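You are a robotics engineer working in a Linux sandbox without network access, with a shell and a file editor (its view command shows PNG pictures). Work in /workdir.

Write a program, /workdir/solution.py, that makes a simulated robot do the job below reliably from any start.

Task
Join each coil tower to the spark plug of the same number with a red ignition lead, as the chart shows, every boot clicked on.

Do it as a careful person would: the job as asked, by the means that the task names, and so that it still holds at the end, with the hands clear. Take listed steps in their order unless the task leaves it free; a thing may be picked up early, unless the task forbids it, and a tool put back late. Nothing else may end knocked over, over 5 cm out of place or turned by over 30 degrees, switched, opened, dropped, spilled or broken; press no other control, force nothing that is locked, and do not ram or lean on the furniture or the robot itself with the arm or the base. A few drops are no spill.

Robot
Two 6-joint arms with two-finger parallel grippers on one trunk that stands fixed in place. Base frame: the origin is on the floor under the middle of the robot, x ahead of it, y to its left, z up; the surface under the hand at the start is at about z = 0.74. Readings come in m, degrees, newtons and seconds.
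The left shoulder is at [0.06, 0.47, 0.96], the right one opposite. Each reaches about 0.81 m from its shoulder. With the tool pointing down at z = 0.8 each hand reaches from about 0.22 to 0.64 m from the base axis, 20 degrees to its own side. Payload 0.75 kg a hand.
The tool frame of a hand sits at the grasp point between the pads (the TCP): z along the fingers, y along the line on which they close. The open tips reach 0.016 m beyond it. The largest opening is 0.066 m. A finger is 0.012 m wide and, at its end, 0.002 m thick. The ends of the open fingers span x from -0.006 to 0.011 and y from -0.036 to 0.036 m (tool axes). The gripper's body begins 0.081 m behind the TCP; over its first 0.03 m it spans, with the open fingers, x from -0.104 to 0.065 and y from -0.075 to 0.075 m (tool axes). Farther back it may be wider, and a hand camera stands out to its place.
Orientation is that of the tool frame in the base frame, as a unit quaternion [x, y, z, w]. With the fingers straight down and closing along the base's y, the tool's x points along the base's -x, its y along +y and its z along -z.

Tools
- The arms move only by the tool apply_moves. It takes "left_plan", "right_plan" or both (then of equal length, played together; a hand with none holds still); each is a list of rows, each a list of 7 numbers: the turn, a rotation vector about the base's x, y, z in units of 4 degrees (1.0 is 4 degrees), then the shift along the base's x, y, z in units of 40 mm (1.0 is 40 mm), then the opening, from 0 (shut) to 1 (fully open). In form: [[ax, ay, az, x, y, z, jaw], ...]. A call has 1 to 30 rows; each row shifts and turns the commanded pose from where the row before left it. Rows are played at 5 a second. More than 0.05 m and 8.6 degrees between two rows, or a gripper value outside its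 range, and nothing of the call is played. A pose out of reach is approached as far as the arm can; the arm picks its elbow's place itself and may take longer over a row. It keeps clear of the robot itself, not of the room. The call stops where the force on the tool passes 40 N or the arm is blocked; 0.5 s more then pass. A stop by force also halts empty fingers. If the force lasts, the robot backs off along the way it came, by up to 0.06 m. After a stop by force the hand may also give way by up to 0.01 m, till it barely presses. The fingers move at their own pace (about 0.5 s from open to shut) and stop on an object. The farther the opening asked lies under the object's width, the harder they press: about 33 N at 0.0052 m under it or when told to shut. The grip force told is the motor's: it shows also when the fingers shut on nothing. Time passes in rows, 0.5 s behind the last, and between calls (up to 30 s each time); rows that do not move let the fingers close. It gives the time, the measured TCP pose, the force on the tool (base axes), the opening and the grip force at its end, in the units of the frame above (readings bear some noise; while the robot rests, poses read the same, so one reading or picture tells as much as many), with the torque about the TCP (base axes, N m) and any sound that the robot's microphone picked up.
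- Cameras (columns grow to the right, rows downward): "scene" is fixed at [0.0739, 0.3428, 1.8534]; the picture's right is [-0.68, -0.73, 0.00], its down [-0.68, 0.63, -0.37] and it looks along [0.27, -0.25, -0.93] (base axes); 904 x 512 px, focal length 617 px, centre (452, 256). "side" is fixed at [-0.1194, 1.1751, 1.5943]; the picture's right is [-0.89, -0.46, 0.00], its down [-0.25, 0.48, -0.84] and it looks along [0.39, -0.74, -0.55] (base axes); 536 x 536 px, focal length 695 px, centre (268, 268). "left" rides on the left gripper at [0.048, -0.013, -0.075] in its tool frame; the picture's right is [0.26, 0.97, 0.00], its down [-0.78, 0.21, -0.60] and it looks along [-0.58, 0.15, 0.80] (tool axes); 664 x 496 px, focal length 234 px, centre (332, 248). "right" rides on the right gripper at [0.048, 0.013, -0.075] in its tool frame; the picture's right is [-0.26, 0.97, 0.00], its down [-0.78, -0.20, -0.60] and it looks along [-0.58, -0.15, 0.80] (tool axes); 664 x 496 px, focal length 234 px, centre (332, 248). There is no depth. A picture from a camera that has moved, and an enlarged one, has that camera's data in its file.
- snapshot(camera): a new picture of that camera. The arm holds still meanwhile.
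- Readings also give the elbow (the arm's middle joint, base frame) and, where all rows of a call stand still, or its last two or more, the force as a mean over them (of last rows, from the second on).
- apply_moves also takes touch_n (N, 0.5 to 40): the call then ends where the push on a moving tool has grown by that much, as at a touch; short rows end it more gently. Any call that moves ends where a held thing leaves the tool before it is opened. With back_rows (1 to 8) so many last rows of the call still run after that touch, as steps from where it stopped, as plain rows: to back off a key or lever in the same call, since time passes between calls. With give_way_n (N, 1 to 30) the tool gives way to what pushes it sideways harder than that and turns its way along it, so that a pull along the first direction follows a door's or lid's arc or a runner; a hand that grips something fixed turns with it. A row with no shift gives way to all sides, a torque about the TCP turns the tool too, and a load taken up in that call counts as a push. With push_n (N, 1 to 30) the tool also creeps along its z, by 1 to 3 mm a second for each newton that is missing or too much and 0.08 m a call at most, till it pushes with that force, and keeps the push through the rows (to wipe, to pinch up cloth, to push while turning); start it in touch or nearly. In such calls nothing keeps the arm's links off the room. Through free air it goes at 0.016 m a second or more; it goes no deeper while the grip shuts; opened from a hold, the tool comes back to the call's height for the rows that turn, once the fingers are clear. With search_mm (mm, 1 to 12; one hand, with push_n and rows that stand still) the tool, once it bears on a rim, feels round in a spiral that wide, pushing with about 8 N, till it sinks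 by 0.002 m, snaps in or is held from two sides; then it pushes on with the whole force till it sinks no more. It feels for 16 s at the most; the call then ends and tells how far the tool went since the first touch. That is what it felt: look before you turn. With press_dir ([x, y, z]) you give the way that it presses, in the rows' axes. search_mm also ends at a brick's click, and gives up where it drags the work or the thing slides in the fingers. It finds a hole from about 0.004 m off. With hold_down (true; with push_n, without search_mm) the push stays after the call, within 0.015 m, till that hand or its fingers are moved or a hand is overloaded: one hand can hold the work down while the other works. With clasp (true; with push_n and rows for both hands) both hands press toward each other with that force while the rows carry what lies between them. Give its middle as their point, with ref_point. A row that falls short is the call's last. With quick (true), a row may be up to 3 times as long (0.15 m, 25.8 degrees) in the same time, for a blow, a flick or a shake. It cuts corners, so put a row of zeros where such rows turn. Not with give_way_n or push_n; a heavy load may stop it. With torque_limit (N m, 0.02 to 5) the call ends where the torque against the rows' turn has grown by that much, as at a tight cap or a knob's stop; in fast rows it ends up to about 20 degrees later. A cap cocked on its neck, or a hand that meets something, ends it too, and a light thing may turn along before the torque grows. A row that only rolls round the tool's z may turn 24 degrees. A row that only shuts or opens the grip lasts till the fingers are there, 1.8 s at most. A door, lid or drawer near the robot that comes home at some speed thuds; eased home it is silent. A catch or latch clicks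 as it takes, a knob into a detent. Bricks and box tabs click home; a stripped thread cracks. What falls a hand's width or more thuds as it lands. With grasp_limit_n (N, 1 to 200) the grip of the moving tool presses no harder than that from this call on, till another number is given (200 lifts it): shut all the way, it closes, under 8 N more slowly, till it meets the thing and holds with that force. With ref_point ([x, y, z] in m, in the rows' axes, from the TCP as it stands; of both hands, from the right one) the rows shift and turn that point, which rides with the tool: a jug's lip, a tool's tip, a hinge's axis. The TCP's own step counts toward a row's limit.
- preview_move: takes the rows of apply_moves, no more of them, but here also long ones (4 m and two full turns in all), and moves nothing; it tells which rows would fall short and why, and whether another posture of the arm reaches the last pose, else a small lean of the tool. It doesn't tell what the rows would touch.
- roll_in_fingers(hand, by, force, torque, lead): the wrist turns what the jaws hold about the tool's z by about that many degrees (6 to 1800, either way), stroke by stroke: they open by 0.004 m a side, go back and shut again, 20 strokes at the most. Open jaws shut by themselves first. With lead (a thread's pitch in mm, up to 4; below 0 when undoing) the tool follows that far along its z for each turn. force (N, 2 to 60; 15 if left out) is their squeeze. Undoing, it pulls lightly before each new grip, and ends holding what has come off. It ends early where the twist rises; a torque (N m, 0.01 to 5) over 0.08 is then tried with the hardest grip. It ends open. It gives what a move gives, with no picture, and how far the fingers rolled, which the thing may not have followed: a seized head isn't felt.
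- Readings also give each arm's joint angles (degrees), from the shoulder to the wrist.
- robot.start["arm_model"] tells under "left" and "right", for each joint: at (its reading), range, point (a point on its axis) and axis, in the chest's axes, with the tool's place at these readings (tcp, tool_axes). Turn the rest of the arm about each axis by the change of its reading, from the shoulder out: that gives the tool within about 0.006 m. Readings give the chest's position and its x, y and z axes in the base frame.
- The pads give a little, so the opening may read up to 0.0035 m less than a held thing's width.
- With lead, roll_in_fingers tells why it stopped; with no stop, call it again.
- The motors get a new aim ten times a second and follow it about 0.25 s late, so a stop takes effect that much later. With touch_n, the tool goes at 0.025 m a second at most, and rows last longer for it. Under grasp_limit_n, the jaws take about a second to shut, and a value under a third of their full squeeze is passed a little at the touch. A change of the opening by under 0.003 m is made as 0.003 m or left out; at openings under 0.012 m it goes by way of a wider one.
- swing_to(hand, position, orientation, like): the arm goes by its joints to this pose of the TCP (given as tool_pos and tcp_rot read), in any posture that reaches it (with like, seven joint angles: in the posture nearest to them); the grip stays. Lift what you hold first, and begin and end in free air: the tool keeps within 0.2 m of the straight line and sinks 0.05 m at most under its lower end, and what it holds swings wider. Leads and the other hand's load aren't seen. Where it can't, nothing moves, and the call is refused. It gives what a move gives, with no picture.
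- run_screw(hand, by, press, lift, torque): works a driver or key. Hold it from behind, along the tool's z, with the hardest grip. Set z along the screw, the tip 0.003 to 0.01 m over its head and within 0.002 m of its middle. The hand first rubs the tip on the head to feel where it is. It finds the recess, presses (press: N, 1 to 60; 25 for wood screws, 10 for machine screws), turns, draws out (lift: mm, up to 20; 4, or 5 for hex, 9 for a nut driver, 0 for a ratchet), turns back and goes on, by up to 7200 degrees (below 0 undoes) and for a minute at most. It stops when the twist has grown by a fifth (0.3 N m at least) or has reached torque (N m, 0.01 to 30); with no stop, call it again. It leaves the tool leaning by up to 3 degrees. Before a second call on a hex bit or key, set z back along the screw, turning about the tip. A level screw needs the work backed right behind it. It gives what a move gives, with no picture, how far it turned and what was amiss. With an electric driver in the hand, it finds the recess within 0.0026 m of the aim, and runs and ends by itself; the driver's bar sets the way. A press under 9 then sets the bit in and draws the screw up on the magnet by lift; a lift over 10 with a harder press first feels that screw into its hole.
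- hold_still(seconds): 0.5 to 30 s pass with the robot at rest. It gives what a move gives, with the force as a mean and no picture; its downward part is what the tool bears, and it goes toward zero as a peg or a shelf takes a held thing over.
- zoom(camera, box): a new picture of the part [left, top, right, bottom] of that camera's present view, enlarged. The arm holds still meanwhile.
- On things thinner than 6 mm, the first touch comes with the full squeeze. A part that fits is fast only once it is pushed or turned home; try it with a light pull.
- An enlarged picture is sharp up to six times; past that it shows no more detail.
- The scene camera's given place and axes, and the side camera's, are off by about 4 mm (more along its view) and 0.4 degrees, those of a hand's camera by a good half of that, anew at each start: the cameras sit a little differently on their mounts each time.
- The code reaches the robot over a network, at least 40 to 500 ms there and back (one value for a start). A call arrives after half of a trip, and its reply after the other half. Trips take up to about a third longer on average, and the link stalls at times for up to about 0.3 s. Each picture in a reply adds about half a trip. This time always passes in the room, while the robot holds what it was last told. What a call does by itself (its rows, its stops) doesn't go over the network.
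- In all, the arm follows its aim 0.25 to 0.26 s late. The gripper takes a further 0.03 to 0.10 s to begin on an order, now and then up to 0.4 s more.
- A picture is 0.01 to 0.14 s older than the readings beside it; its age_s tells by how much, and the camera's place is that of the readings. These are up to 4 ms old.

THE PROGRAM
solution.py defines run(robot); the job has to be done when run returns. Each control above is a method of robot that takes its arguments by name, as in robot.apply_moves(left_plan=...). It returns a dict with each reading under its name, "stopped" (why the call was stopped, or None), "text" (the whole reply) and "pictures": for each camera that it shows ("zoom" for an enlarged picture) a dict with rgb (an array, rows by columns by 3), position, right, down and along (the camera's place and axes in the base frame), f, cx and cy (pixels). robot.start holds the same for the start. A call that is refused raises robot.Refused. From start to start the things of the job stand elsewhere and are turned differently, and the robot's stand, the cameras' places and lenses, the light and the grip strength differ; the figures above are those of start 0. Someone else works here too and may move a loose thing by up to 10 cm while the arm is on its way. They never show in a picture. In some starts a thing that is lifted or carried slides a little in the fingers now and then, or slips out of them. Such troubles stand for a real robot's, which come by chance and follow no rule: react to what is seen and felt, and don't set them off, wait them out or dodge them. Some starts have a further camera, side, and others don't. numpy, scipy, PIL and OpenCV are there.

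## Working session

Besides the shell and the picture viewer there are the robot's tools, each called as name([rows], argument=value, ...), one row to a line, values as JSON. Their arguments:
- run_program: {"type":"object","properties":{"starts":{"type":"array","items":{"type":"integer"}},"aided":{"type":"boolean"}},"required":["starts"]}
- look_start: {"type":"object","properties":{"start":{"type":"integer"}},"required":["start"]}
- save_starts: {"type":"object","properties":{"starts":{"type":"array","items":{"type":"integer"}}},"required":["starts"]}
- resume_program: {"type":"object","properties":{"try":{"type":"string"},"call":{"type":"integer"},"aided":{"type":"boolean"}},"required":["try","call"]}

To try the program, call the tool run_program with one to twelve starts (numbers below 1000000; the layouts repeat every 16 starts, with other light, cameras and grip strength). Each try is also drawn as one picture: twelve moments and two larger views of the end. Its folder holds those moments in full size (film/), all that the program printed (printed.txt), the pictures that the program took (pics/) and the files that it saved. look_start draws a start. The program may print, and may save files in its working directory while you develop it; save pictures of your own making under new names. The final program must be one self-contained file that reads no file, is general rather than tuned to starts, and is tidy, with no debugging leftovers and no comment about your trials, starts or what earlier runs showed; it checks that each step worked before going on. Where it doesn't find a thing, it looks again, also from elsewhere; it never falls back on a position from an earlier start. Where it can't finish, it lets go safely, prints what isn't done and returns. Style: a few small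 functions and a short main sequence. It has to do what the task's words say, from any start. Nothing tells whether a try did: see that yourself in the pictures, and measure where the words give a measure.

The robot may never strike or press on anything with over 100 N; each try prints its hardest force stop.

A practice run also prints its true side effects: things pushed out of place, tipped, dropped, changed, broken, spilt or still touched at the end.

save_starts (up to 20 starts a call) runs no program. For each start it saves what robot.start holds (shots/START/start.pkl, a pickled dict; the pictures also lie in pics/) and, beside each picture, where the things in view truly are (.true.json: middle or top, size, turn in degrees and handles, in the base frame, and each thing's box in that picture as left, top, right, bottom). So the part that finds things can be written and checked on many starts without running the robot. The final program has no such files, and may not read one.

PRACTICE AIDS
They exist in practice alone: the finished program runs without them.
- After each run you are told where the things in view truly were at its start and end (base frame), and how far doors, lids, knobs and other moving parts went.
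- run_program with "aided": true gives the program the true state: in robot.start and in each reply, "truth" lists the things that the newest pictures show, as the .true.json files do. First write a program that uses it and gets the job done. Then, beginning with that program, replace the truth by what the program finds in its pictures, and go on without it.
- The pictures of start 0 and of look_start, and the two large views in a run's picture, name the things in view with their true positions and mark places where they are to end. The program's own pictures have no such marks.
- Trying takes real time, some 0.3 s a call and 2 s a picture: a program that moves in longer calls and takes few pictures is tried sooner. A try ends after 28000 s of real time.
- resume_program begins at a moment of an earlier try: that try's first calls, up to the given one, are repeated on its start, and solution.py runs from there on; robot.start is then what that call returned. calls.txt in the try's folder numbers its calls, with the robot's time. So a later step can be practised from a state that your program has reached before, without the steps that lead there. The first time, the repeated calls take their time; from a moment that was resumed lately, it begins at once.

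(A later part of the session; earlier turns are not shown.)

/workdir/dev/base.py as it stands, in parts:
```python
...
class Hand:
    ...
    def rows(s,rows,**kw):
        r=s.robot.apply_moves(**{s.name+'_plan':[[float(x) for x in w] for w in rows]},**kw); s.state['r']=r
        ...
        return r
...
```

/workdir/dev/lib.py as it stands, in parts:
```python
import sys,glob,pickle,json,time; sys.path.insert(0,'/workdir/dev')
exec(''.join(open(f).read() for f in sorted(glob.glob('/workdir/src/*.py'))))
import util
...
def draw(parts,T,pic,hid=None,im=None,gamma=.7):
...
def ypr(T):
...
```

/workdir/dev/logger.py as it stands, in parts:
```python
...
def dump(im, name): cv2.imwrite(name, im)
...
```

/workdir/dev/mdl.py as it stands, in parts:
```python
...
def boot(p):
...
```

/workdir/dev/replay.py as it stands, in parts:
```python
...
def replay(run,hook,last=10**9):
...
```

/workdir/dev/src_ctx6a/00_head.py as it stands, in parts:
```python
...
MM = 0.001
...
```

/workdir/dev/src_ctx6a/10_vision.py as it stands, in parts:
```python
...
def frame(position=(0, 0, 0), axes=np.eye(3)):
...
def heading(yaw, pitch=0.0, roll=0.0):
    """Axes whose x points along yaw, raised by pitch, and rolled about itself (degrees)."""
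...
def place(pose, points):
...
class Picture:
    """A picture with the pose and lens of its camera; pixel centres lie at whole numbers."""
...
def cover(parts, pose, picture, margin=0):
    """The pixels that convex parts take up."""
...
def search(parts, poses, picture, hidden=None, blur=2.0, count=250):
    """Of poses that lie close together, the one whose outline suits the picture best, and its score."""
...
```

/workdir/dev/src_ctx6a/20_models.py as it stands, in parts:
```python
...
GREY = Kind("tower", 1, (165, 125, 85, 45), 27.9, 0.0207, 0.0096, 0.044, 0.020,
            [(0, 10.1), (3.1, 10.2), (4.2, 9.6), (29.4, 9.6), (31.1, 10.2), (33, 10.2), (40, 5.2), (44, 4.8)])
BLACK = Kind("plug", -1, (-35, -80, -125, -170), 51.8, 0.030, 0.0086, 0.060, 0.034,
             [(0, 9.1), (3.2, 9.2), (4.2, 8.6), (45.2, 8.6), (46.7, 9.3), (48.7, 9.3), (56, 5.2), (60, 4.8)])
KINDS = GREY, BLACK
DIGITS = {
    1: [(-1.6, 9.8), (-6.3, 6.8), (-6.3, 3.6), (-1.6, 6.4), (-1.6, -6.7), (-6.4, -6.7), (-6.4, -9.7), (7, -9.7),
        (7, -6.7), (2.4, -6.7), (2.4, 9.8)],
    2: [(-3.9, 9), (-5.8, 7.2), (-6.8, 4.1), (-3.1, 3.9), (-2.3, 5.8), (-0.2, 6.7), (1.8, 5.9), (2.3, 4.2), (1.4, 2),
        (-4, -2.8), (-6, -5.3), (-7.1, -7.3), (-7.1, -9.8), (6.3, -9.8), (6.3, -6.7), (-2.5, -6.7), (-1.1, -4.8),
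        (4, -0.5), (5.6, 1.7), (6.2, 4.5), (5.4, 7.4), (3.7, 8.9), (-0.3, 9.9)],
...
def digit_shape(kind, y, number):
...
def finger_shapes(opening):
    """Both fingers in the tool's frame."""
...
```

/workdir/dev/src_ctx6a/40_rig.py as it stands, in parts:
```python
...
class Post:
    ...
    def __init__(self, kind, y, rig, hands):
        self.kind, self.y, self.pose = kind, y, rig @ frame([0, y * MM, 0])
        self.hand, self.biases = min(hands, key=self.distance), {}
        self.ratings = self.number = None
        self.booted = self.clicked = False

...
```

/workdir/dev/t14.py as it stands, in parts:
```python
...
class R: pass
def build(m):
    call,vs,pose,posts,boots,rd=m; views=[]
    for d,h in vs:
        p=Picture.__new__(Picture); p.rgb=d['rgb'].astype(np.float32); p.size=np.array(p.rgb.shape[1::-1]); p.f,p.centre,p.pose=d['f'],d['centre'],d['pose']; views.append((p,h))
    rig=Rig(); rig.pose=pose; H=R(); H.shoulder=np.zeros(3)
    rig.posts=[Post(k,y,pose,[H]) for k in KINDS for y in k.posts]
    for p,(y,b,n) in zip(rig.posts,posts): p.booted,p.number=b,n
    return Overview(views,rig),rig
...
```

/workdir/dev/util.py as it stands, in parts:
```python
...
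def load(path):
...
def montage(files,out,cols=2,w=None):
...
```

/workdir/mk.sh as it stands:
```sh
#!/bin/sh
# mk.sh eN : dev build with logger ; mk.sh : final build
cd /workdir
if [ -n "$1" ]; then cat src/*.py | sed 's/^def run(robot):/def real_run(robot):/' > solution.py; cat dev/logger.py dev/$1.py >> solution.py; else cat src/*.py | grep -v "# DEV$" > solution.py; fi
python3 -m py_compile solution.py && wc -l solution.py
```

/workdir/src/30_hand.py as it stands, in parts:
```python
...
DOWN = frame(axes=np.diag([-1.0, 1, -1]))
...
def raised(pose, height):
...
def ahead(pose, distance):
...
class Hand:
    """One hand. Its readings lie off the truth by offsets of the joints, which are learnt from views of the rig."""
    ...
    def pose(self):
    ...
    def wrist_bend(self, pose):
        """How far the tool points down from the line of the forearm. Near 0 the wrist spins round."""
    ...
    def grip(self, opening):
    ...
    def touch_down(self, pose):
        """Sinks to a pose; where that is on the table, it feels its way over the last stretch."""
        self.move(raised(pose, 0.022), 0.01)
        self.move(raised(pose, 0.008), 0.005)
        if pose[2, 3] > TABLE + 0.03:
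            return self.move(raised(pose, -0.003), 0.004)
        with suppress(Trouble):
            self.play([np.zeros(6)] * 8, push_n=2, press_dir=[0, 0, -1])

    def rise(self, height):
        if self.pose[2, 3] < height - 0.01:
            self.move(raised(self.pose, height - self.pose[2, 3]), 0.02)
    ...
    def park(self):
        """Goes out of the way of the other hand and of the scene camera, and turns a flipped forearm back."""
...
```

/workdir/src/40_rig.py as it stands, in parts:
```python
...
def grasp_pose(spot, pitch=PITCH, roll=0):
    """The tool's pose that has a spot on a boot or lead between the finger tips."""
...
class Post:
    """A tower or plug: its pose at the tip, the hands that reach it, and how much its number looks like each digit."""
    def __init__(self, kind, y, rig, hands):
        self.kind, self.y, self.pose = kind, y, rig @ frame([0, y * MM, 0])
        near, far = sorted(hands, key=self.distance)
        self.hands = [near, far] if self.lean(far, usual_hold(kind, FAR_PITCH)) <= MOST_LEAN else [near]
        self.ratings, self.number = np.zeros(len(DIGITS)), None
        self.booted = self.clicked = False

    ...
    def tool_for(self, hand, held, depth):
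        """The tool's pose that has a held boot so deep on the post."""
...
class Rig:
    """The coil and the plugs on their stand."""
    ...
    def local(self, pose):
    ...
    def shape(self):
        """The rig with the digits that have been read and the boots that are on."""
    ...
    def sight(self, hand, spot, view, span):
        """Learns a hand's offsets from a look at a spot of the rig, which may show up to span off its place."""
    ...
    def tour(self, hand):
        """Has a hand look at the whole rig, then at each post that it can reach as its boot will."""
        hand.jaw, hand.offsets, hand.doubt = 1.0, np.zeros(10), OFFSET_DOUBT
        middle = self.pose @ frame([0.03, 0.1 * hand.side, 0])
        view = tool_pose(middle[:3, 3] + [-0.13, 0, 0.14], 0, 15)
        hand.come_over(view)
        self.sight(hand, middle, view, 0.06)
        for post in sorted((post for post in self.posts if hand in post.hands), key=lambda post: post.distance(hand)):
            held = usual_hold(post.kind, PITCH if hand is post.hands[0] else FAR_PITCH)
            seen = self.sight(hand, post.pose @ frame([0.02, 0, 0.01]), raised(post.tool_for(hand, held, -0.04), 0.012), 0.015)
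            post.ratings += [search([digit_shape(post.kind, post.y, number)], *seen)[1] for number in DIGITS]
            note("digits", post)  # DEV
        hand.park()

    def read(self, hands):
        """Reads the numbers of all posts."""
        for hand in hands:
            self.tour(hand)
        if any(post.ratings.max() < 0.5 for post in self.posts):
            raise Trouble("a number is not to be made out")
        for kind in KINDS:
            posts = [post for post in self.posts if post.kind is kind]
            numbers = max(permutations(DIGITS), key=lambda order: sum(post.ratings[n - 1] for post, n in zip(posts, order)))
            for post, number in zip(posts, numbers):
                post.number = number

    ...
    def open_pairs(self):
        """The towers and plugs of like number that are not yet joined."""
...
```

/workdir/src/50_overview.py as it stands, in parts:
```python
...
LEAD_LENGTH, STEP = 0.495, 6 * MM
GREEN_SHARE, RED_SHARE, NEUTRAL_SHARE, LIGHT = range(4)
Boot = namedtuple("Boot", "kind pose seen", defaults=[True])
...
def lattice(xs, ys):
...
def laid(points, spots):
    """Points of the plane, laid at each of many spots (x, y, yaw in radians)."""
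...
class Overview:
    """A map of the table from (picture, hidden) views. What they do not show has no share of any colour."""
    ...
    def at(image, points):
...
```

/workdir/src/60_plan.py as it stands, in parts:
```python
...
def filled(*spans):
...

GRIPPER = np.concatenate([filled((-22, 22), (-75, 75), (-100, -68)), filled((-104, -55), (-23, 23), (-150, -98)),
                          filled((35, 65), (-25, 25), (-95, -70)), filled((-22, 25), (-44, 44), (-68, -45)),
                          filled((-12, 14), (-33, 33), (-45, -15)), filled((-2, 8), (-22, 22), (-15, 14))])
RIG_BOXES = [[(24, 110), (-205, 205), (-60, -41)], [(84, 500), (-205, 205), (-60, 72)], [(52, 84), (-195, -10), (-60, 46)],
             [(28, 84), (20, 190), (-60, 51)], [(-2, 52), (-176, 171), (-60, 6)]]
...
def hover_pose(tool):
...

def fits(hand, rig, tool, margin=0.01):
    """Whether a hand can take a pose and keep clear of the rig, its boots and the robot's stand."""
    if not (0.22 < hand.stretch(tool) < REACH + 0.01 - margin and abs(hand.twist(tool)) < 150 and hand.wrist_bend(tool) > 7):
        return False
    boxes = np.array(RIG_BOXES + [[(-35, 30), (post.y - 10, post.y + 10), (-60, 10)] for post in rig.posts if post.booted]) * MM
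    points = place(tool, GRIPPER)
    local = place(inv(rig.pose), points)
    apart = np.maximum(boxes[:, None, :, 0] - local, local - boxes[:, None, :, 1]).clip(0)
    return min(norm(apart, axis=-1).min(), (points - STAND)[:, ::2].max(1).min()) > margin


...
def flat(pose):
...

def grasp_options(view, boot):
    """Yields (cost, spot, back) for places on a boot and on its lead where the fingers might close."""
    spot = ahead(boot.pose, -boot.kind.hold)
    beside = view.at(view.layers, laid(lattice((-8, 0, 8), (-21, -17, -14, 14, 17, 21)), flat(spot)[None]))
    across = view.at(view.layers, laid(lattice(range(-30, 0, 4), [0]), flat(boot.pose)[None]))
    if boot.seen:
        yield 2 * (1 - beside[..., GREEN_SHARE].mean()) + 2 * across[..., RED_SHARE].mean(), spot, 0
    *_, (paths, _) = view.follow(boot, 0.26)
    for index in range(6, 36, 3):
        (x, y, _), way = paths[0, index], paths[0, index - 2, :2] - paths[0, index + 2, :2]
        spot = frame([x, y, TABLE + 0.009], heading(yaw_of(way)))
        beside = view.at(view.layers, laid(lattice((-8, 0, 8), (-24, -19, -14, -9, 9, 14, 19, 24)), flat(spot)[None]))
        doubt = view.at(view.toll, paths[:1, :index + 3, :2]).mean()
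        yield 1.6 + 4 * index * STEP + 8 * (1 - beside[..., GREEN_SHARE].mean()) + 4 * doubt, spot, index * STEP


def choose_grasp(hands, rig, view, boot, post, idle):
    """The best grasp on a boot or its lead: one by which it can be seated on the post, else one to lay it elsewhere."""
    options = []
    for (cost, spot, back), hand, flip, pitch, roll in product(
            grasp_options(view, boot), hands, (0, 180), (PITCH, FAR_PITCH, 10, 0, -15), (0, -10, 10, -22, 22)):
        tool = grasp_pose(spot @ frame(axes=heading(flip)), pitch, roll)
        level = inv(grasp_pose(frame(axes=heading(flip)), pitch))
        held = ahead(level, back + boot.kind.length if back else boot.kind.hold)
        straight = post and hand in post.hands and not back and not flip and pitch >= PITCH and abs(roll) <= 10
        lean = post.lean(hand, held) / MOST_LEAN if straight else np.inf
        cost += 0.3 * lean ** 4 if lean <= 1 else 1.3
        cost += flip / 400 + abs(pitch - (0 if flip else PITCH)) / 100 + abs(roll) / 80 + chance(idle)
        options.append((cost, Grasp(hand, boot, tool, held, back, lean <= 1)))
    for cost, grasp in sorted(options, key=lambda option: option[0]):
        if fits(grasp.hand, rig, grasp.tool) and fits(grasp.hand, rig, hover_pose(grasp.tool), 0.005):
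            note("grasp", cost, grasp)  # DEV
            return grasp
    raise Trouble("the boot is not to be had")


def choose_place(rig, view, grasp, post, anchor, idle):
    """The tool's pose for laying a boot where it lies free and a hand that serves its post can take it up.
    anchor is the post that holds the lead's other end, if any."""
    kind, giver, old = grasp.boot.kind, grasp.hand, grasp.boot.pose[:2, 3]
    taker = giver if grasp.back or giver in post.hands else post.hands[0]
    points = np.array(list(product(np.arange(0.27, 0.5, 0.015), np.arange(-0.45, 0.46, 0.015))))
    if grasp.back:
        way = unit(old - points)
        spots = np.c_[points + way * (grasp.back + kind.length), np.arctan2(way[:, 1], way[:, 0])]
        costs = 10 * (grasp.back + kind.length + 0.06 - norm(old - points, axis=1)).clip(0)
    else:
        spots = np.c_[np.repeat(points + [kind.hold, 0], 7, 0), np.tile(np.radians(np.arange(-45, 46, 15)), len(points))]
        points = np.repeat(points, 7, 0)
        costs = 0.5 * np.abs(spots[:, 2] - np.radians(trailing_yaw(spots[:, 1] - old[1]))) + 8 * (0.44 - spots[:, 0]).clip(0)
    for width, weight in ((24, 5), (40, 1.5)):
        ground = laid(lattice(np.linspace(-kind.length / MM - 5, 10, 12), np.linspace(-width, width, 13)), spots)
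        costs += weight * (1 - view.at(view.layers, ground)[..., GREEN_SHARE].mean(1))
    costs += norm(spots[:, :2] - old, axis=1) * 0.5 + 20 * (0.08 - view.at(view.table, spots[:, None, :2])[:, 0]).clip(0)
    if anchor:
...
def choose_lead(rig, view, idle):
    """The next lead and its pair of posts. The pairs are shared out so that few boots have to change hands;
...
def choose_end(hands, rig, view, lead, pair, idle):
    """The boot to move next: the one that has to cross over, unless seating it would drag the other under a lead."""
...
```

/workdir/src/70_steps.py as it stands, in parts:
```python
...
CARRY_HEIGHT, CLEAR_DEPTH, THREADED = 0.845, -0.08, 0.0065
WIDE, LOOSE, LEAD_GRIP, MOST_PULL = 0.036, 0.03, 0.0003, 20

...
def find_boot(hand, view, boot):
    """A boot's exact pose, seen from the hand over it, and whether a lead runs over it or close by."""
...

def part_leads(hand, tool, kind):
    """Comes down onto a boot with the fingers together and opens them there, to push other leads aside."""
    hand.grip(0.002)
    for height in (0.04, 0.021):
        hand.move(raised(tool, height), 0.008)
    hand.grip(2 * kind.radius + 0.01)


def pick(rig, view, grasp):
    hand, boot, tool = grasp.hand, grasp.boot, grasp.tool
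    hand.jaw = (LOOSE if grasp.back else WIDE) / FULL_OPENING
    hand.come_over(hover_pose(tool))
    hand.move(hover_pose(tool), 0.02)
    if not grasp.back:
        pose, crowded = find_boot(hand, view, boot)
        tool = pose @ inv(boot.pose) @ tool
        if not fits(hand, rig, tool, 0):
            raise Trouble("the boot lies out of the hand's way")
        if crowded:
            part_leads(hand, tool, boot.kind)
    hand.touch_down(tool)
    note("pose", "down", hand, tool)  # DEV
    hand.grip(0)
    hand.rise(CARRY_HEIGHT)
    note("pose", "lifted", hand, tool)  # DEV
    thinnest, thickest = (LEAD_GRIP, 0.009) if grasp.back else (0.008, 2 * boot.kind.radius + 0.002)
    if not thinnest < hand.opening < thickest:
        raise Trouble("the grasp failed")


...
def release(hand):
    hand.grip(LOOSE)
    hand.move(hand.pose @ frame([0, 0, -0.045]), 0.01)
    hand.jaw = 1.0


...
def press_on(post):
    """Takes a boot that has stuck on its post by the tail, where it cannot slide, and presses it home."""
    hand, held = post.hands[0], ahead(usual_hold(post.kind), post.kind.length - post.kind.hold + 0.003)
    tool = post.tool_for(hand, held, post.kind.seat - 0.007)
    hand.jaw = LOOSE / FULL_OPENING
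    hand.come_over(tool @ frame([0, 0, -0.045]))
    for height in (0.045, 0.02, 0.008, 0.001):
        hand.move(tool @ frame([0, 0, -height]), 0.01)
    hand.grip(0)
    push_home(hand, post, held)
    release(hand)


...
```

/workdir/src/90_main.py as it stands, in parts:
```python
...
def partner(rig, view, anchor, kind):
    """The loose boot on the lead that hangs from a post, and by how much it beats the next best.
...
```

```bash
cd /workdir && python3 - <<'E'
s=open('src/40_rig.py').read()
old=s[s.index("            seen = self.sight(hand, post.pose"):s.index("        hand.park()\n\n    def read")]
new='''            with suppress(Trouble):
                seen = self.sight(hand, post.pose @ frame([0.02, 0, 0.01]), raised(post.tool_for(hand, held, -0.04), 0.012), 0.015)
                post.ratings = post.ratings + [search([digit_shape(post.kind, post.y, number)], *seen)[1] for number in DIGITS]
                note("digits", post)  # DEV
'''
s=s.replace(old,new).replace('''        """Reads the numbers of all posts."""
''','''        """Reads the numbers of all posts."""
        for post in self.posts:
            post.ratings = np.zeros(len(DIGITS))
''').replace("        self.ratings, self.number = np.zeros(len(DIGITS)), None\n","        self.ratings = self.number = None\n")
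open('src/40_rig.py','w').write(s)
E
cat > dev/t15.py <<'E'
exec(open('/workdir/dev/lib.py').read()); exec(open('/workdir/dev/full.py').read().split('S = {')[0])
S={}
def note(w,*a): S[w]=a
class Rb: pass
rigs=pickle.load(open('/workdir/dev/rigs.pkl','rb')); ims=[]
for n in map(int,sys.argv[1:]):
    r=Rb(); r.start=pickle.load(open(f'/workdir/shots/{n}/start.pkl','rb')); hands=[Hand(r,k) for k in('left','right')]
    rig=Rig(); rig.pose=rigs[n]; rig.posts=[Post(k,y,rig.pose,hands) for k in KINDS for y in k.posts]
    for p,num in zip(rig.posts,(4,1,3,2,1,2,3,4)): p.number=None
    out=[]
    for h in hands:
        p=Picture(r.start['pictures'][h.name]); p.pose=h.pose@h.mount; hid=cover(finger_shapes(h.opening),h.pose,p,3)
        h.move=lambda *a:None; h.look=lambda *a:(p,hid); t=time.time(); spot=rig.pose@frame([.03,.1*h.side,0])
        try: rig.sight(h,spot,np.eye(4),.06)
        except Trouble: out.append('FAIL')
        fit=S['sight'][1]; D=inv(spot)@fit.pose@inv(rig.pose)@spot
        out.append(f'{fit.share:.2f} {(D[:3,3]*1e3).round()} {ypr(D).round()}'); ims.append(draw(rig.shape(),fit.pose,p,hid)[100:480])
    print(n,*out,round(time.time()-t,1))
util.montage(ims,'/workdir/pics/m.png',6,310)
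E
python3 dev/t15.py 0 1 2 3 4 5 6 7 8 9 10 11 12 13 14 15
```

```text
0 0.75 [10. -6.  2.] [-3.  1.  2.] 0.76 [ -2. -18.  -2.] [-4. -0.  1.] 0.4
1 0.75 [12. -3. -1.] [-4.  1.  3.] 0.79 [ 15. -19.   3.] [-6.  1.  1.] 0.5
2 0.74 [  7. -15.   1.] [-1.  1.  1.] 0.76 [ 15. -25.   7.] [-0.  2. -2.] 0.4
3 0.75 [-9. -9. -1.] [-1.  0. -1.] 0.78 [-1.  8.  5.] [1. 2. 1.] 0.5
4 0.76 [ 13. -18.  -3.] [-5.  0.  0.] 0.82 [14. -5.  3.] [ 2.  1. -0.] 0.4
5 0.80 [  7. -11.  -0.] [-5.  1.  1.] 0.76 [ 8. -5. -2.] [ 3.  1. -3.] 0.4
6 FAIL 0.44 [ -8. -16.  -6.] [-1. -0.  6.] 0.73 [ -4. -30.  -6.] [ 1. -1. -4.] 0.4
7 0.79 [ 3.  5. -6.] [-1. -2. -1.] 0.75 [36.  6. 12.] [ 1.  4. -1.] 0.5
8 0.79 [-1. -6. -2.] [-0. -0. -0.] 0.68 [  0. -14.   3.] [-2.  1.  0.] 0.4
9 0.68 [13. 12.  2.] [1. 2. 1.] 0.78 [19.  4. 10.] [-0.  3. -0.] 0.4
10 0.80 [20. -8. 13.] [-4.  5.  2.] 0.69 [-5. 10. -6.] [-2. -0.  2.] 0.5
11 0.77 [13. -8. 10.] [-2.  4.  2.] 0.59 [ 14. -33.  11.] [-1.  3. -4.] 0.4
12 0.80 [ -5. -14.   1.] [-2.  0.  0.] 0.83 [ 2. 16. 11.] [ 0.  3. -0.] 0.5
13 FAIL 0.00 [ 0.  0. -0.] [-0.  0.  0.] 0.73 [ -7. -12.  -4.] [ 0. -0. -2.] 0.5
14 0.78 [-17.  29. -13.] [ 4. -3. -1.] 0.67 [-1.  3. -8.] [ 2. -0. -2.] 0.5
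15 0.79 [  2. -22.   3.] [-0.  0. -2.] 0.78 [-1. -9. -3.] [ 4.  0. -2.] 0.5
```

```bash
cd /workdir && cat > dev/t16.py <<'E'
__name__='x'; exec(open('/workdir/dev/t14.py').read())
class Rb: pass
r=Rb(); r.start=pickle.load(open('/workdir/shots/0/start.pkl','rb')); hands=[Hand(r,k) for k in('left','right')]
def note(w,*a):
    if w=='leads': print('   ',*[f"{u:.1f}:#{p['tower'].number}{np.round(ys, 2)}" for (u, l, p), ys in zip(*a)])
for a in sys.argv[1:]:
    s,c=a.split(':'); M=pickle.load(open(f'/tmp/maps_027_start{s}.pkl','rb')); m=M[0] if c=='0' else [m for m in M if m[0]==int(c)][0]
    view,rig=build(m); old=rig.posts; rig.posts=[Post(p.kind,p.y,rig.pose,hands) for p in old]
    for p,o in zip(rig.posts,old): p.booted,p.number=o.booted,o.number
    anchors=[post for pair in rig.open_pairs() for post in pair.values() if post.booted]; t=time.time(); an=None
    if anchors:
        an=anchors[0]; post=next(p for p in rig.posts if p.number==an.number and p is not an); boot,mg=partner(rig,view,an,post.kind); print('    margin',round(mg,1),boot.seen)
    else:
        lead,pair=choose_lead(rig,view,0); boot=choose_end(hands,rig,view,lead,pair,0); post=pair[boot.kind.name]
    g=choose_grasp(hands,rig,view,boot,post,0); B=None if g.seats else choose_place(rig,view,g,post,an,0)@g.held
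    print(a,[len(p.hands) for p in rig.posts],post,g.hand.name,boot.pose[:2,3].round(2),'back',g.back,ypr(g.tool@DOWN).round(),'SEAT' if g.seats else (B[:2,3].round(2),ypr(B)[0].round()),round(time.time()-t,1))
E
python3 dev/t16.py 49:0 54:0 58:0 60:0 62:0 63:0 54:137 54:220 54:459 49:230 62:364 58:283 63:103 2>&1 | sed 's/np.float64//g; s/array//'
```

```text
Traceback (most recent call last):
  File "/workdir/dev/t16.py", line 8, in <module>
    view,rig=build(m); old=rig.posts; rig.posts=[Post(p.kind,p.y,rig.pose,hands) for p in old]
             ~~~~~^^^
  File "<string>", line 11, in build
  File "<string>", line 542, in __init__
ValueError: not enough values to unpack (expected 2, got 1)
```

```bash
cd /workdir && python3 - <<'E'
s=open('dev/t14.py').read()
s=s.replace("H=R(); H.shoulder=np.zeros(3)","r=R(); r.start=pickle.load(open('/workdir/shots/0/start.pkl','rb')); H=[Hand(r,k) for k in('left','right')]").replace("pose,[H])","pose,H)")
open('dev/t14.py','w').write(s)
E
python3 dev/t16.py 49:0 54:0 58:0 60:0 62:0 63:0 54:137 54:220 54:459 49:230 62:364 58:283 63:103 2>&1 | sed 's/np.float64//g; s/array//'
```

```text
    -4.1:#2[-0.32 -0.38] -1.9:#3[-0.18 -0.23] -7.2:#4[0.43 0.37] 1.1:#1[0.17 0.12]
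49:0 [1, 2, 2, 2, 1, 1, 1, 1] plug 1 left [0.43 0.05] back 0 [-30.  22.   0.] (([ 0.45, -0.03]), (-15.0)) 1.3
    0.0:#3[-0.23 -0.3 ] -1.0:#4[0.22 0.17] -4.1:#2[-0.39 -0.45] -4.1:#1[0.42 0.36]
54:0 [1, 2, 2, 2, 2, 2, 1, 1] tower 3 right [ 0.51 -0.26] back 0.036000000000000004 [-7. 22.  0.] (([ 0.45, -0.35]), (57.0)) 1.2
    0.2:#3[-0.15 -0.22] -3.0:#4[0.24 0.18] -4.0:#1[0.44 0.37] -4.0:#2[-0.27 -0.32]
58:0 [1, 1, 2, 2, 2, 1, 1, 1] tower 3 right [ 0.51 -0.18] back 0.036000000000000004 [-22.  22.   0.] (([ 0.45, -0.11]), (-54.0)) 1.2
    -4.1:#1[0.45 0.39] 1.0:#3[0.31 0.25] 0.9:#4[-0.25 -0.32] -4.0:#2[-0.34 -0.4 ]
60:0 [1, 1, 1, 2, 2, 2, 1, 1] plug 3 left [0.54 0.27] back 0 [-0. 22.  0.] (([ 0.44, -0.09]), (-45.0)) 1.3
    1.1:#3[0.21 0.15] -3.0:#4[-0.2  -0.26] -4.1:#1[0.43 0.36] -4.0:#2[-0.33 -0.41]
62:0 [1, 1, 1, 2, 2, 2, 1, 1] plug 3 left [0.51 0.16] back 0 [ 7. 22.  0.] (([ 0.44, -0.09]), (-45.0)) 1.4
    -2.9:#4[0.17 0.12] -4.0:#2[-0.32 -0.37] -4.0:#1[0.46 0.42] -1.8:#3[-0.11 -0.17]
63:0 [1, 1, 2, 2, 2, 1, 1, 1] tower 3 right [ 0.51 -0.13] back 0 [-0. 22.  0.] (([ 0.49, -0.06]), (15.0)) 1.3
    margin 19.7 True
54:137 [1, 2, 2, 2, 2, 2, 1, 1] tower 4 right [ 0.39 -0.14] back 0 [-53.  22.   0.] (([0.43, 0.05]), (30.0)) 1.3
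    -4.1:#2[-0.39 -0.45] -2.0:#3[-0.23 -0.3 ] -0.0:#1[0.12]
54:220 [1, 2, 2, 2, 2, 2, 1, 1] tower 1 left [0.48 0.1 ] back 0.036000000000000004 [-7. 22.  0.] (([0.41, 0.06]), (33.0)) 1.0
    -2.1:#3[-0.4  -0.45] -2.3:#2[-0.45]
54:459 [1, 2, 2, 2, 2, 2, 1, 1] plug 3 right [ 0.53 -0.47] back 0 [15. 22.  0.] SEAT 1.0
    0.9:#1[0.43 0.37] -2.1:#2[-0.32 -0.38] -0.1:#3[-0.23]
49:230 [1, 2, 2, 2, 1, 1, 1, 1] plug 1 left [0.51 0.3 ] back 0 [-15.  22.   0.] (([ 0.44, -0.09]), (-45.0)) 1.1
    margin 0 False
62:364 [1, 1, 1, 2, 2, 2, 1, 1] plug 3 left [0.45 0.2 ] back 0.036000000000000004 [63. 22.  0.] (([0.39, 0.22]), (-15.0)) 1.2
    margin 0 False
58:283 [1, 1, 2, 2, 2, 1, 1, 1] tower 4 right [ 0.48 -0.18] back 0.054 [-21.  22.   0.] (([ 0.44, -0.11]), (-58.0)) 1.5
    margin 2.9 True
63:103 [1, 1, 2, 2, 2, 1, 1, 1] tower 4 left [0.52 0.12] back 0.036000000000000004 [41. 22.  0.] (([0.44, 0.11]), (11.0)) 0.9
```

```bash
cd /workdir && cat >> dev/t16.py <<'E'
    if g.back and boot.seen:
        print('   rig',rig.local(boot.pose).round(3),'costs',[round(float(o[0]),1) for o in grasp_options(view,boot)][:3])
        for hold in (boot.kind.hold,boot.kind.length-.014):
          for pitch in (22,30,40):
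            tool=grasp_pose(ahead(boot.pose,-hold),pitch); local=place(inv(rig.pose),place(tool,GRIPPER)); boxes=np.array(RIG_BOXES)*MM
            d=norm(np.maximum(boxes[:, None, :, 0] - local, local - boxes[:, None, :, 1]).clip(0),axis=-1); i,j=np.unravel_index(d.argmin(),d.shape)
            print('     ',hold,pitch,(d.min()*1e3).round(1),i,(GRIPPER[j]*1e3).round(),round(g.hand.wrist_bend(tool)))
E
python3 dev/t16.py 54:0 58:0 63:103 2>&1 | sed 's/np.float64//g; s/array//'
```

```text
    0.0:#3[-0.23 -0.3 ] -1.0:#4[0.22 0.17] -4.1:#2[-0.39 -0.45] -4.1:#1[0.42 0.36]
54:0 [1, 2, 2, 2, 2, 2, 1, 1] tower 3 right [ 0.51 -0.26] back 0.036000000000000004 [-7. 22.  0.] (([ 0.45, -0.35]), (57.0)) 1.3
   rig [ 0.051 -0.233 -0.04 ] costs [0.0, 1.8, 1.9]
      0.02 22 5.4 0 [ 8. 22. 14.] 22
      0.02 30 5.4 0 [ 8. 22. 14.] 11
      0.02 40 5.4 0 [ 8. 22.  4.] -4
      0.03 22 5.4 0 [-2. 22. 14.] 21
      0.03 30 5.4 0 [-2. 22. 14.] 10
      0.03 40 5.4 0 [-2. 22. 14.] -5
    0.2:#3[-0.15 -0.22] -3.0:#4[0.24 0.18] -4.0:#1[0.44 0.37] -4.0:#2[-0.27 -0.32]
58:0 [1, 1, 2, 2, 2, 1, 1, 1] tower 3 right [ 0.51 -0.18] back 0.036000000000000004 [-22.  22.   0.] (([ 0.45, -0.11]), (-54.0)) 1.4
   rig [ 0.    -0.149 -0.04 ] costs [0.0, 1.9, 1.9]
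      0.02 22 0.0 4 [-12.  33. -15.] 41
      0.02 30 0.9 4 [-2. 22. 14.] 35
      0.02 40 0.6 4 [-2. 22. 14.] 28
      0.03 22 7.8 4 [-12.  33. -15.] 41
      0.03 30 10.1 4 [-2. 22. 14.] 35
      0.03 40 9.8 4 [-2. 22. 14.] 29
    margin 2.9 True
63:103 [1, 1, 2, 2, 2, 1, 1, 1] tower 4 left [0.52 0.12] back 0.036000000000000004 [41. 22.  0.] (([0.44, 0.11]), (11.0)) 1.0
   rig [ 0.008  0.142 -0.04 ] costs [0.0, 1.8, 1.9]
      0.02 22 0.0 3 [-22. -75. -79.] 70
      0.02 30 0.0 3 [-22. -75. -79.] 71
      0.02 40 0.0 4 [ 22. -75. -68.] 74
      0.03 22 0.0 3 [-22. -75. -79.] 70
      0.03 30 0.0 4 [-12. -33. -35.] 72
      0.03 40 0.0 4 [-12. -33. -35.] 75
```

```bash
cd /workdir && cat > dev/ed.py <<'E'
def sub(path, pairs):
    s=open(path).read()
    for a,b in pairs:
        assert s.count(a)==1,(path,a,s.count(a)); s=s.replace(a,b)
    open(path,'w').write(s)
def between(path, start, end, new):
    s=open(path).read(); a=s.index(start); b=s.index(end,a) if end else len(s); open(path,'w').write(s[:a]+new+s[b:])
E
python3 - <<'E'
import sys; sys.path.insert(0,'dev'); from ed import *
between('src/60_plan.py','GRIPPER = np','RIG_BOXES','''FINGERS = [filled((-2 - up / 3, 8 + up / 5), (-17 - 0.42 * up, 17 + 0.42 * up), (14 - up, 14 - up)) for up in range(0, 61, 12)]
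GRIPPER = np.concatenate(FINGERS + [filled((-22, 25), (-42, 42), (-68, -46)), filled((-22, 22), (-75, 75), (-100, -68)),
                                    filled((-104, -55), (-23, 23), (-150, -98)), filled((35, 65), (-25, 25), (-95, -70))])
''')
between('src/60_plan.py','def grasp_options','    *_, (paths, _) = view.follow','''def grasp_options(view, boot):
    """Yields (cost, spot, distance from the mouth) for places on a boot and on its lead where the fingers might close."""
    for cost, hold in ((0, boot.kind.hold), (0.3, boot.kind.hold + 0.01)) if boot.seen else ():
        spot = ahead(boot.pose, -hold)
        beside = view.at(view.layers, laid(lattice((-8, 0, 8), (-20, -17, -14, 14, 17, 20)), flat(spot)[None]))
        across = view.at(view.layers, laid(lattice(range(-10, 11, 4), [0]), flat(spot)[None]))
        yield cost + 2 * (1 - beside[..., GREEN_SHARE].mean()) + 2 * across[..., RED_SHARE].mean(), spot, hold
''')
sub('src/60_plan.py',[
("4 * doubt, spot, index * STEP\n","4 * doubt, spot, boot.kind.length + index * STEP\n"),
("for (cost, spot, back), hand,","for (cost, spot, hold), hand,"),
("""        level = inv(grasp_pose(frame(axes=heading(flip)), pitch))
        held = ahead(level, back + boot.kind.length if back else boot.kind.hold)
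""","""        held, back = ahead(inv(grasp_pose(frame(axes=heading(flip)), pitch)), hold), max(0, hold - boot.kind.length)
"""),
("if fits(grasp.hand, rig, grasp.tool) and fits(grasp.hand, rig, hover_pose(grasp.tool), 0.005):","if fits(grasp.hand, rig, grasp.tool, 0.006) and fits(grasp.hand, rig, hover_pose(grasp.tool), 0.003):"),
("def fits(hand, rig, tool, margin=0.01):","def fits(hand, rig, tool, margin):"),
])
sub('src/70_steps.py',[
("WIDE, LOOSE, LEAD_GRIP, MOST_PULL = 0.036, 0.03, 0.0003, 20","LOOSE, LEAD_GRIP, MOST_PULL = 0.03, 0.0003, 20"),
("(LOOSE if grasp.back else WIDE) / FULL","LOOSE / FULL"),
("def part_leads(hand, tool, kind):","def part_leads(hand, tool):"),
("hand.grip(2 * kind.radius + 0.01)","hand.grip(LOOSE)"),
("part_leads(hand, tool, boot.kind)","part_leads(hand, tool)"),
])
E
python3 dev/t16.py 54:0 58:0 63:103 54:220 2>&1 | sed 's/np.float64//g; s/array//'
cat > dev/t17.py <<'E'
# new find_boot / find_held on recorded pictures
from replay import *
import cv2,time
new={}; exec(''.join(open(f).read() for f in sorted(glob.glob('/workdir/src/*.py'))),new)
from scipy.spatial.transform import Rotation
S={}; rows=[]
def hook(ns,r,what,*a):
    if what=='view': S['eye']=a[0].views[0][0].pose[:3,3]
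    if what=='grasp': S['g']=a[1]
    if what=='fit' and a[0]=='lying': rows.append((len(r.log),S['eye'],S['g'].boot.kind.name,S['g'].boot.pose,a[4].pose,a[4].share,dict(a[5].__dict__),a[6]))
replay(sys.argv[1],hook); pickle.dump(rows,open(f'/tmp/lying_{sys.argv[1]}.pkl','wb'))
E
cd dev; for s in 48 49 62 60; do echo 027_start$s; done | OMP_NUM_THREADS=1 xargs -P2 -n1 timeout 560 python3 t17.py 2>&1 | tail -5
cat > t18.py <<'E'
exec(open('/workdir/dev/lib.py').read())
S={}
def note(w,*a): S[w]=a
class H: pass
ims=[]
for f in sorted(glob.glob('/tmp/lying_*.pkl')):
    for call,eye,kind,pose,old,share,d,hid in pickle.load(open(f,'rb')):
        p=Picture.__new__(Picture); p.__dict__=d; h=H(); h.look=lambda *a:(p,hid); v=Overview.__new__(Overview); v.eye=eye; k=GREY if kind=='tower' else BLACK
        try: find_boot(h,v,Boot(k,pose)); ok=True
        except Trouble: ok=False
        _,shape,_,score,fit,_,hd,crowded=S['fit']; D=(ahead(fit.pose,-k.hold)-ahead(old,-k.hold))[:3,3]*1e3
        if not ok or crowded or norm(D)>3:
            print(f[-6:-4],call,kind,ok,round(score,2),round(share,2),round(fit.share,2),D.round(),'z',round((ahead(fit.pose,-k.hold)[2,3]-pose[2,3])*1e3),crowded); ims.append(draw(shape,fit.pose,p,hd)[60:420,150:510])
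util.montage(ims,'/workdir/pics/m.png',7,250)
E
python3 t18.py
```

```text
    0.0:#3[-0.23 -0.3 ] -1.0:#4[0.22 0.17] -4.1:#2[-0.39 -0.45] -4.1:#1[0.42 0.36]
54:0 [1, 2, 2, 2, 2, 2, 1, 1] tower 3 right [ 0.51 -0.26] back 0 [-0. 22.  0.] SEAT 1.4
    0.2:#3[-0.15 -0.22] -3.0:#4[0.24 0.18] -4.0:#1[0.44 0.37] -4.0:#2[-0.27 -0.32]
58:0 [1, 1, 2, 2, 2, 1, 1, 1] tower 3 right [ 0.51 -0.18] back 0 [-22.  30.   0.] SEAT 1.3
    margin 2.9 True
63:103 [1, 1, 2, 2, 2, 1, 1, 1] tower 4 left [0.52 0.12] back 0.036000000000000004 [41. 22.  0.] (([0.44, 0.11]), (11.0)) 1.1
   rig [ 0.008  0.142 -0.04 ] costs [0.0, 0.3, 1.8]
      0.02 22 0.0 3 [-22. -75. -79.] 70
      0.02 30 0.0 3 [-22. -75. -79.] 71
      0.02 40 0.0 4 [ -2. -17.  14.] 74
      0.03 22 0.0 3 [-22. -75. -79.] 70
      0.03 30 0.0 4 [ -2. -17.  14.] 72
      0.03 40 0.0 4 [ -2. -17.  14.] 75
    -4.1:#2[-0.39 -0.45] -2.0:#3[-0.23 -0.3 ] -0.0:#1[0.12]
54:220 [1, 2, 2, 2, 2, 2, 1, 1] tower 1 left [0.48 0.1 ] back 0.036000000000000004 [-7. 22.  0.] (([0.41, 0.06]), (33.0)) 1.1
   rig [ 0.019  0.122 -0.04 ] costs [0.0, 0.7, 1.8]
      0.02 22 0.0 4 [ -2. -17.  14.] 34
      0.02 30 0.0 4 [ -2. -17.  14.] 23
      0.02 40 0.0 4 [ -2. -17.  14.] 10
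      0.03 22 0.0 4 [-2. 17. 14.] 33
      0.03 30 0.0 4 [-2. 17. 14.] 22
      0.03 40 0.0 4 [-2. 17. 14.] 9
48 41 tower True 0.83 0.93 0.94 [-0.  0.  0.] z 1 True
48 102 plug True 0.92 0.88 0.9 [ 0. -0. -0.] z 3 True
48 206 plug True 0.9 0.74 0.91 [-0.  0.  0.] z 1 True
48 325 tower True 0.71 0.42 0.82 [-3. -3.  4.] z 2 True
48 335 tower True 0.72 0.34 0.81 [-4. -4.  7.] z 2 True
48 345 tower True 0.73 0.62 0.86 [-0. -1.  1.] z 3 True
48 384 tower True 0.71 0.51 0.9 [-29. -37.  15.] z 1 False
48 396 tower True 0.72 0.5 0.9 [-28. -37.  14.] z 1 False
48 408 tower True 0.69 0.52 0.9 [-28. -37.  14.] z 1 False
48 420 tower True 0.7 0.52 0.9 [-28. -37.  14.] z 1 False
49 437 plug True 0.87 0.64 0.89 [ 0. -0. -0.] z 2 True
49 454 plug True 0.87 0.74 0.85 [-0.  0.  0.] z 1 True
49 496 tower True 0.76 0.59 0.87 [ 0. -0. -0.] z 2 True
49 515 tower True 0.8 0.59 0.85 [ 0. -0. -0.] z 3 True
49 532 tower True 0.85 0.64 0.89 [-0.  0.  1.] z 1 True
60 230 plug True 0.9 0.91 0.94 [-0.  0.  0.] z -2 True
62 254 plug True 0.91 0.58 0.87 [-6. 11. 23.] z 4 True
```

View /workdir/pics/m.png

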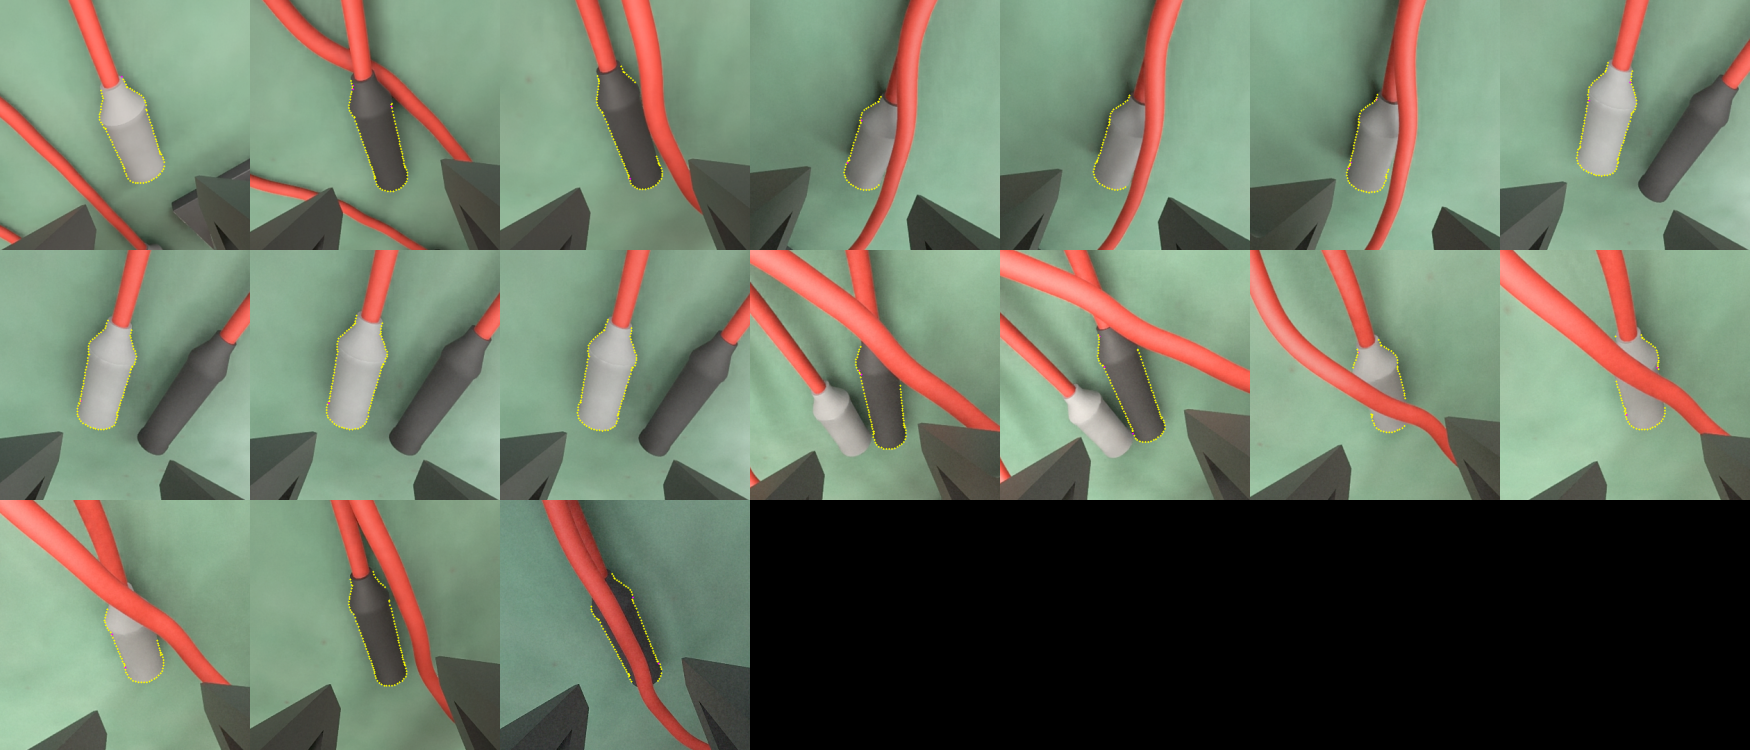

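```bash
cd /workdir && python3 - <<'E'
import sys; sys.path.insert(0,'dev'); from ed import *
sub('src/60_plan.py',[("- norm(old - points, axis=1)).clip(0)\n","- norm(old - points, axis=1)).clip(0) + 0.5 * np.abs(spots[:, 2])\n")])
E
./mk.sh full
```

```text
1336 solution.py
```

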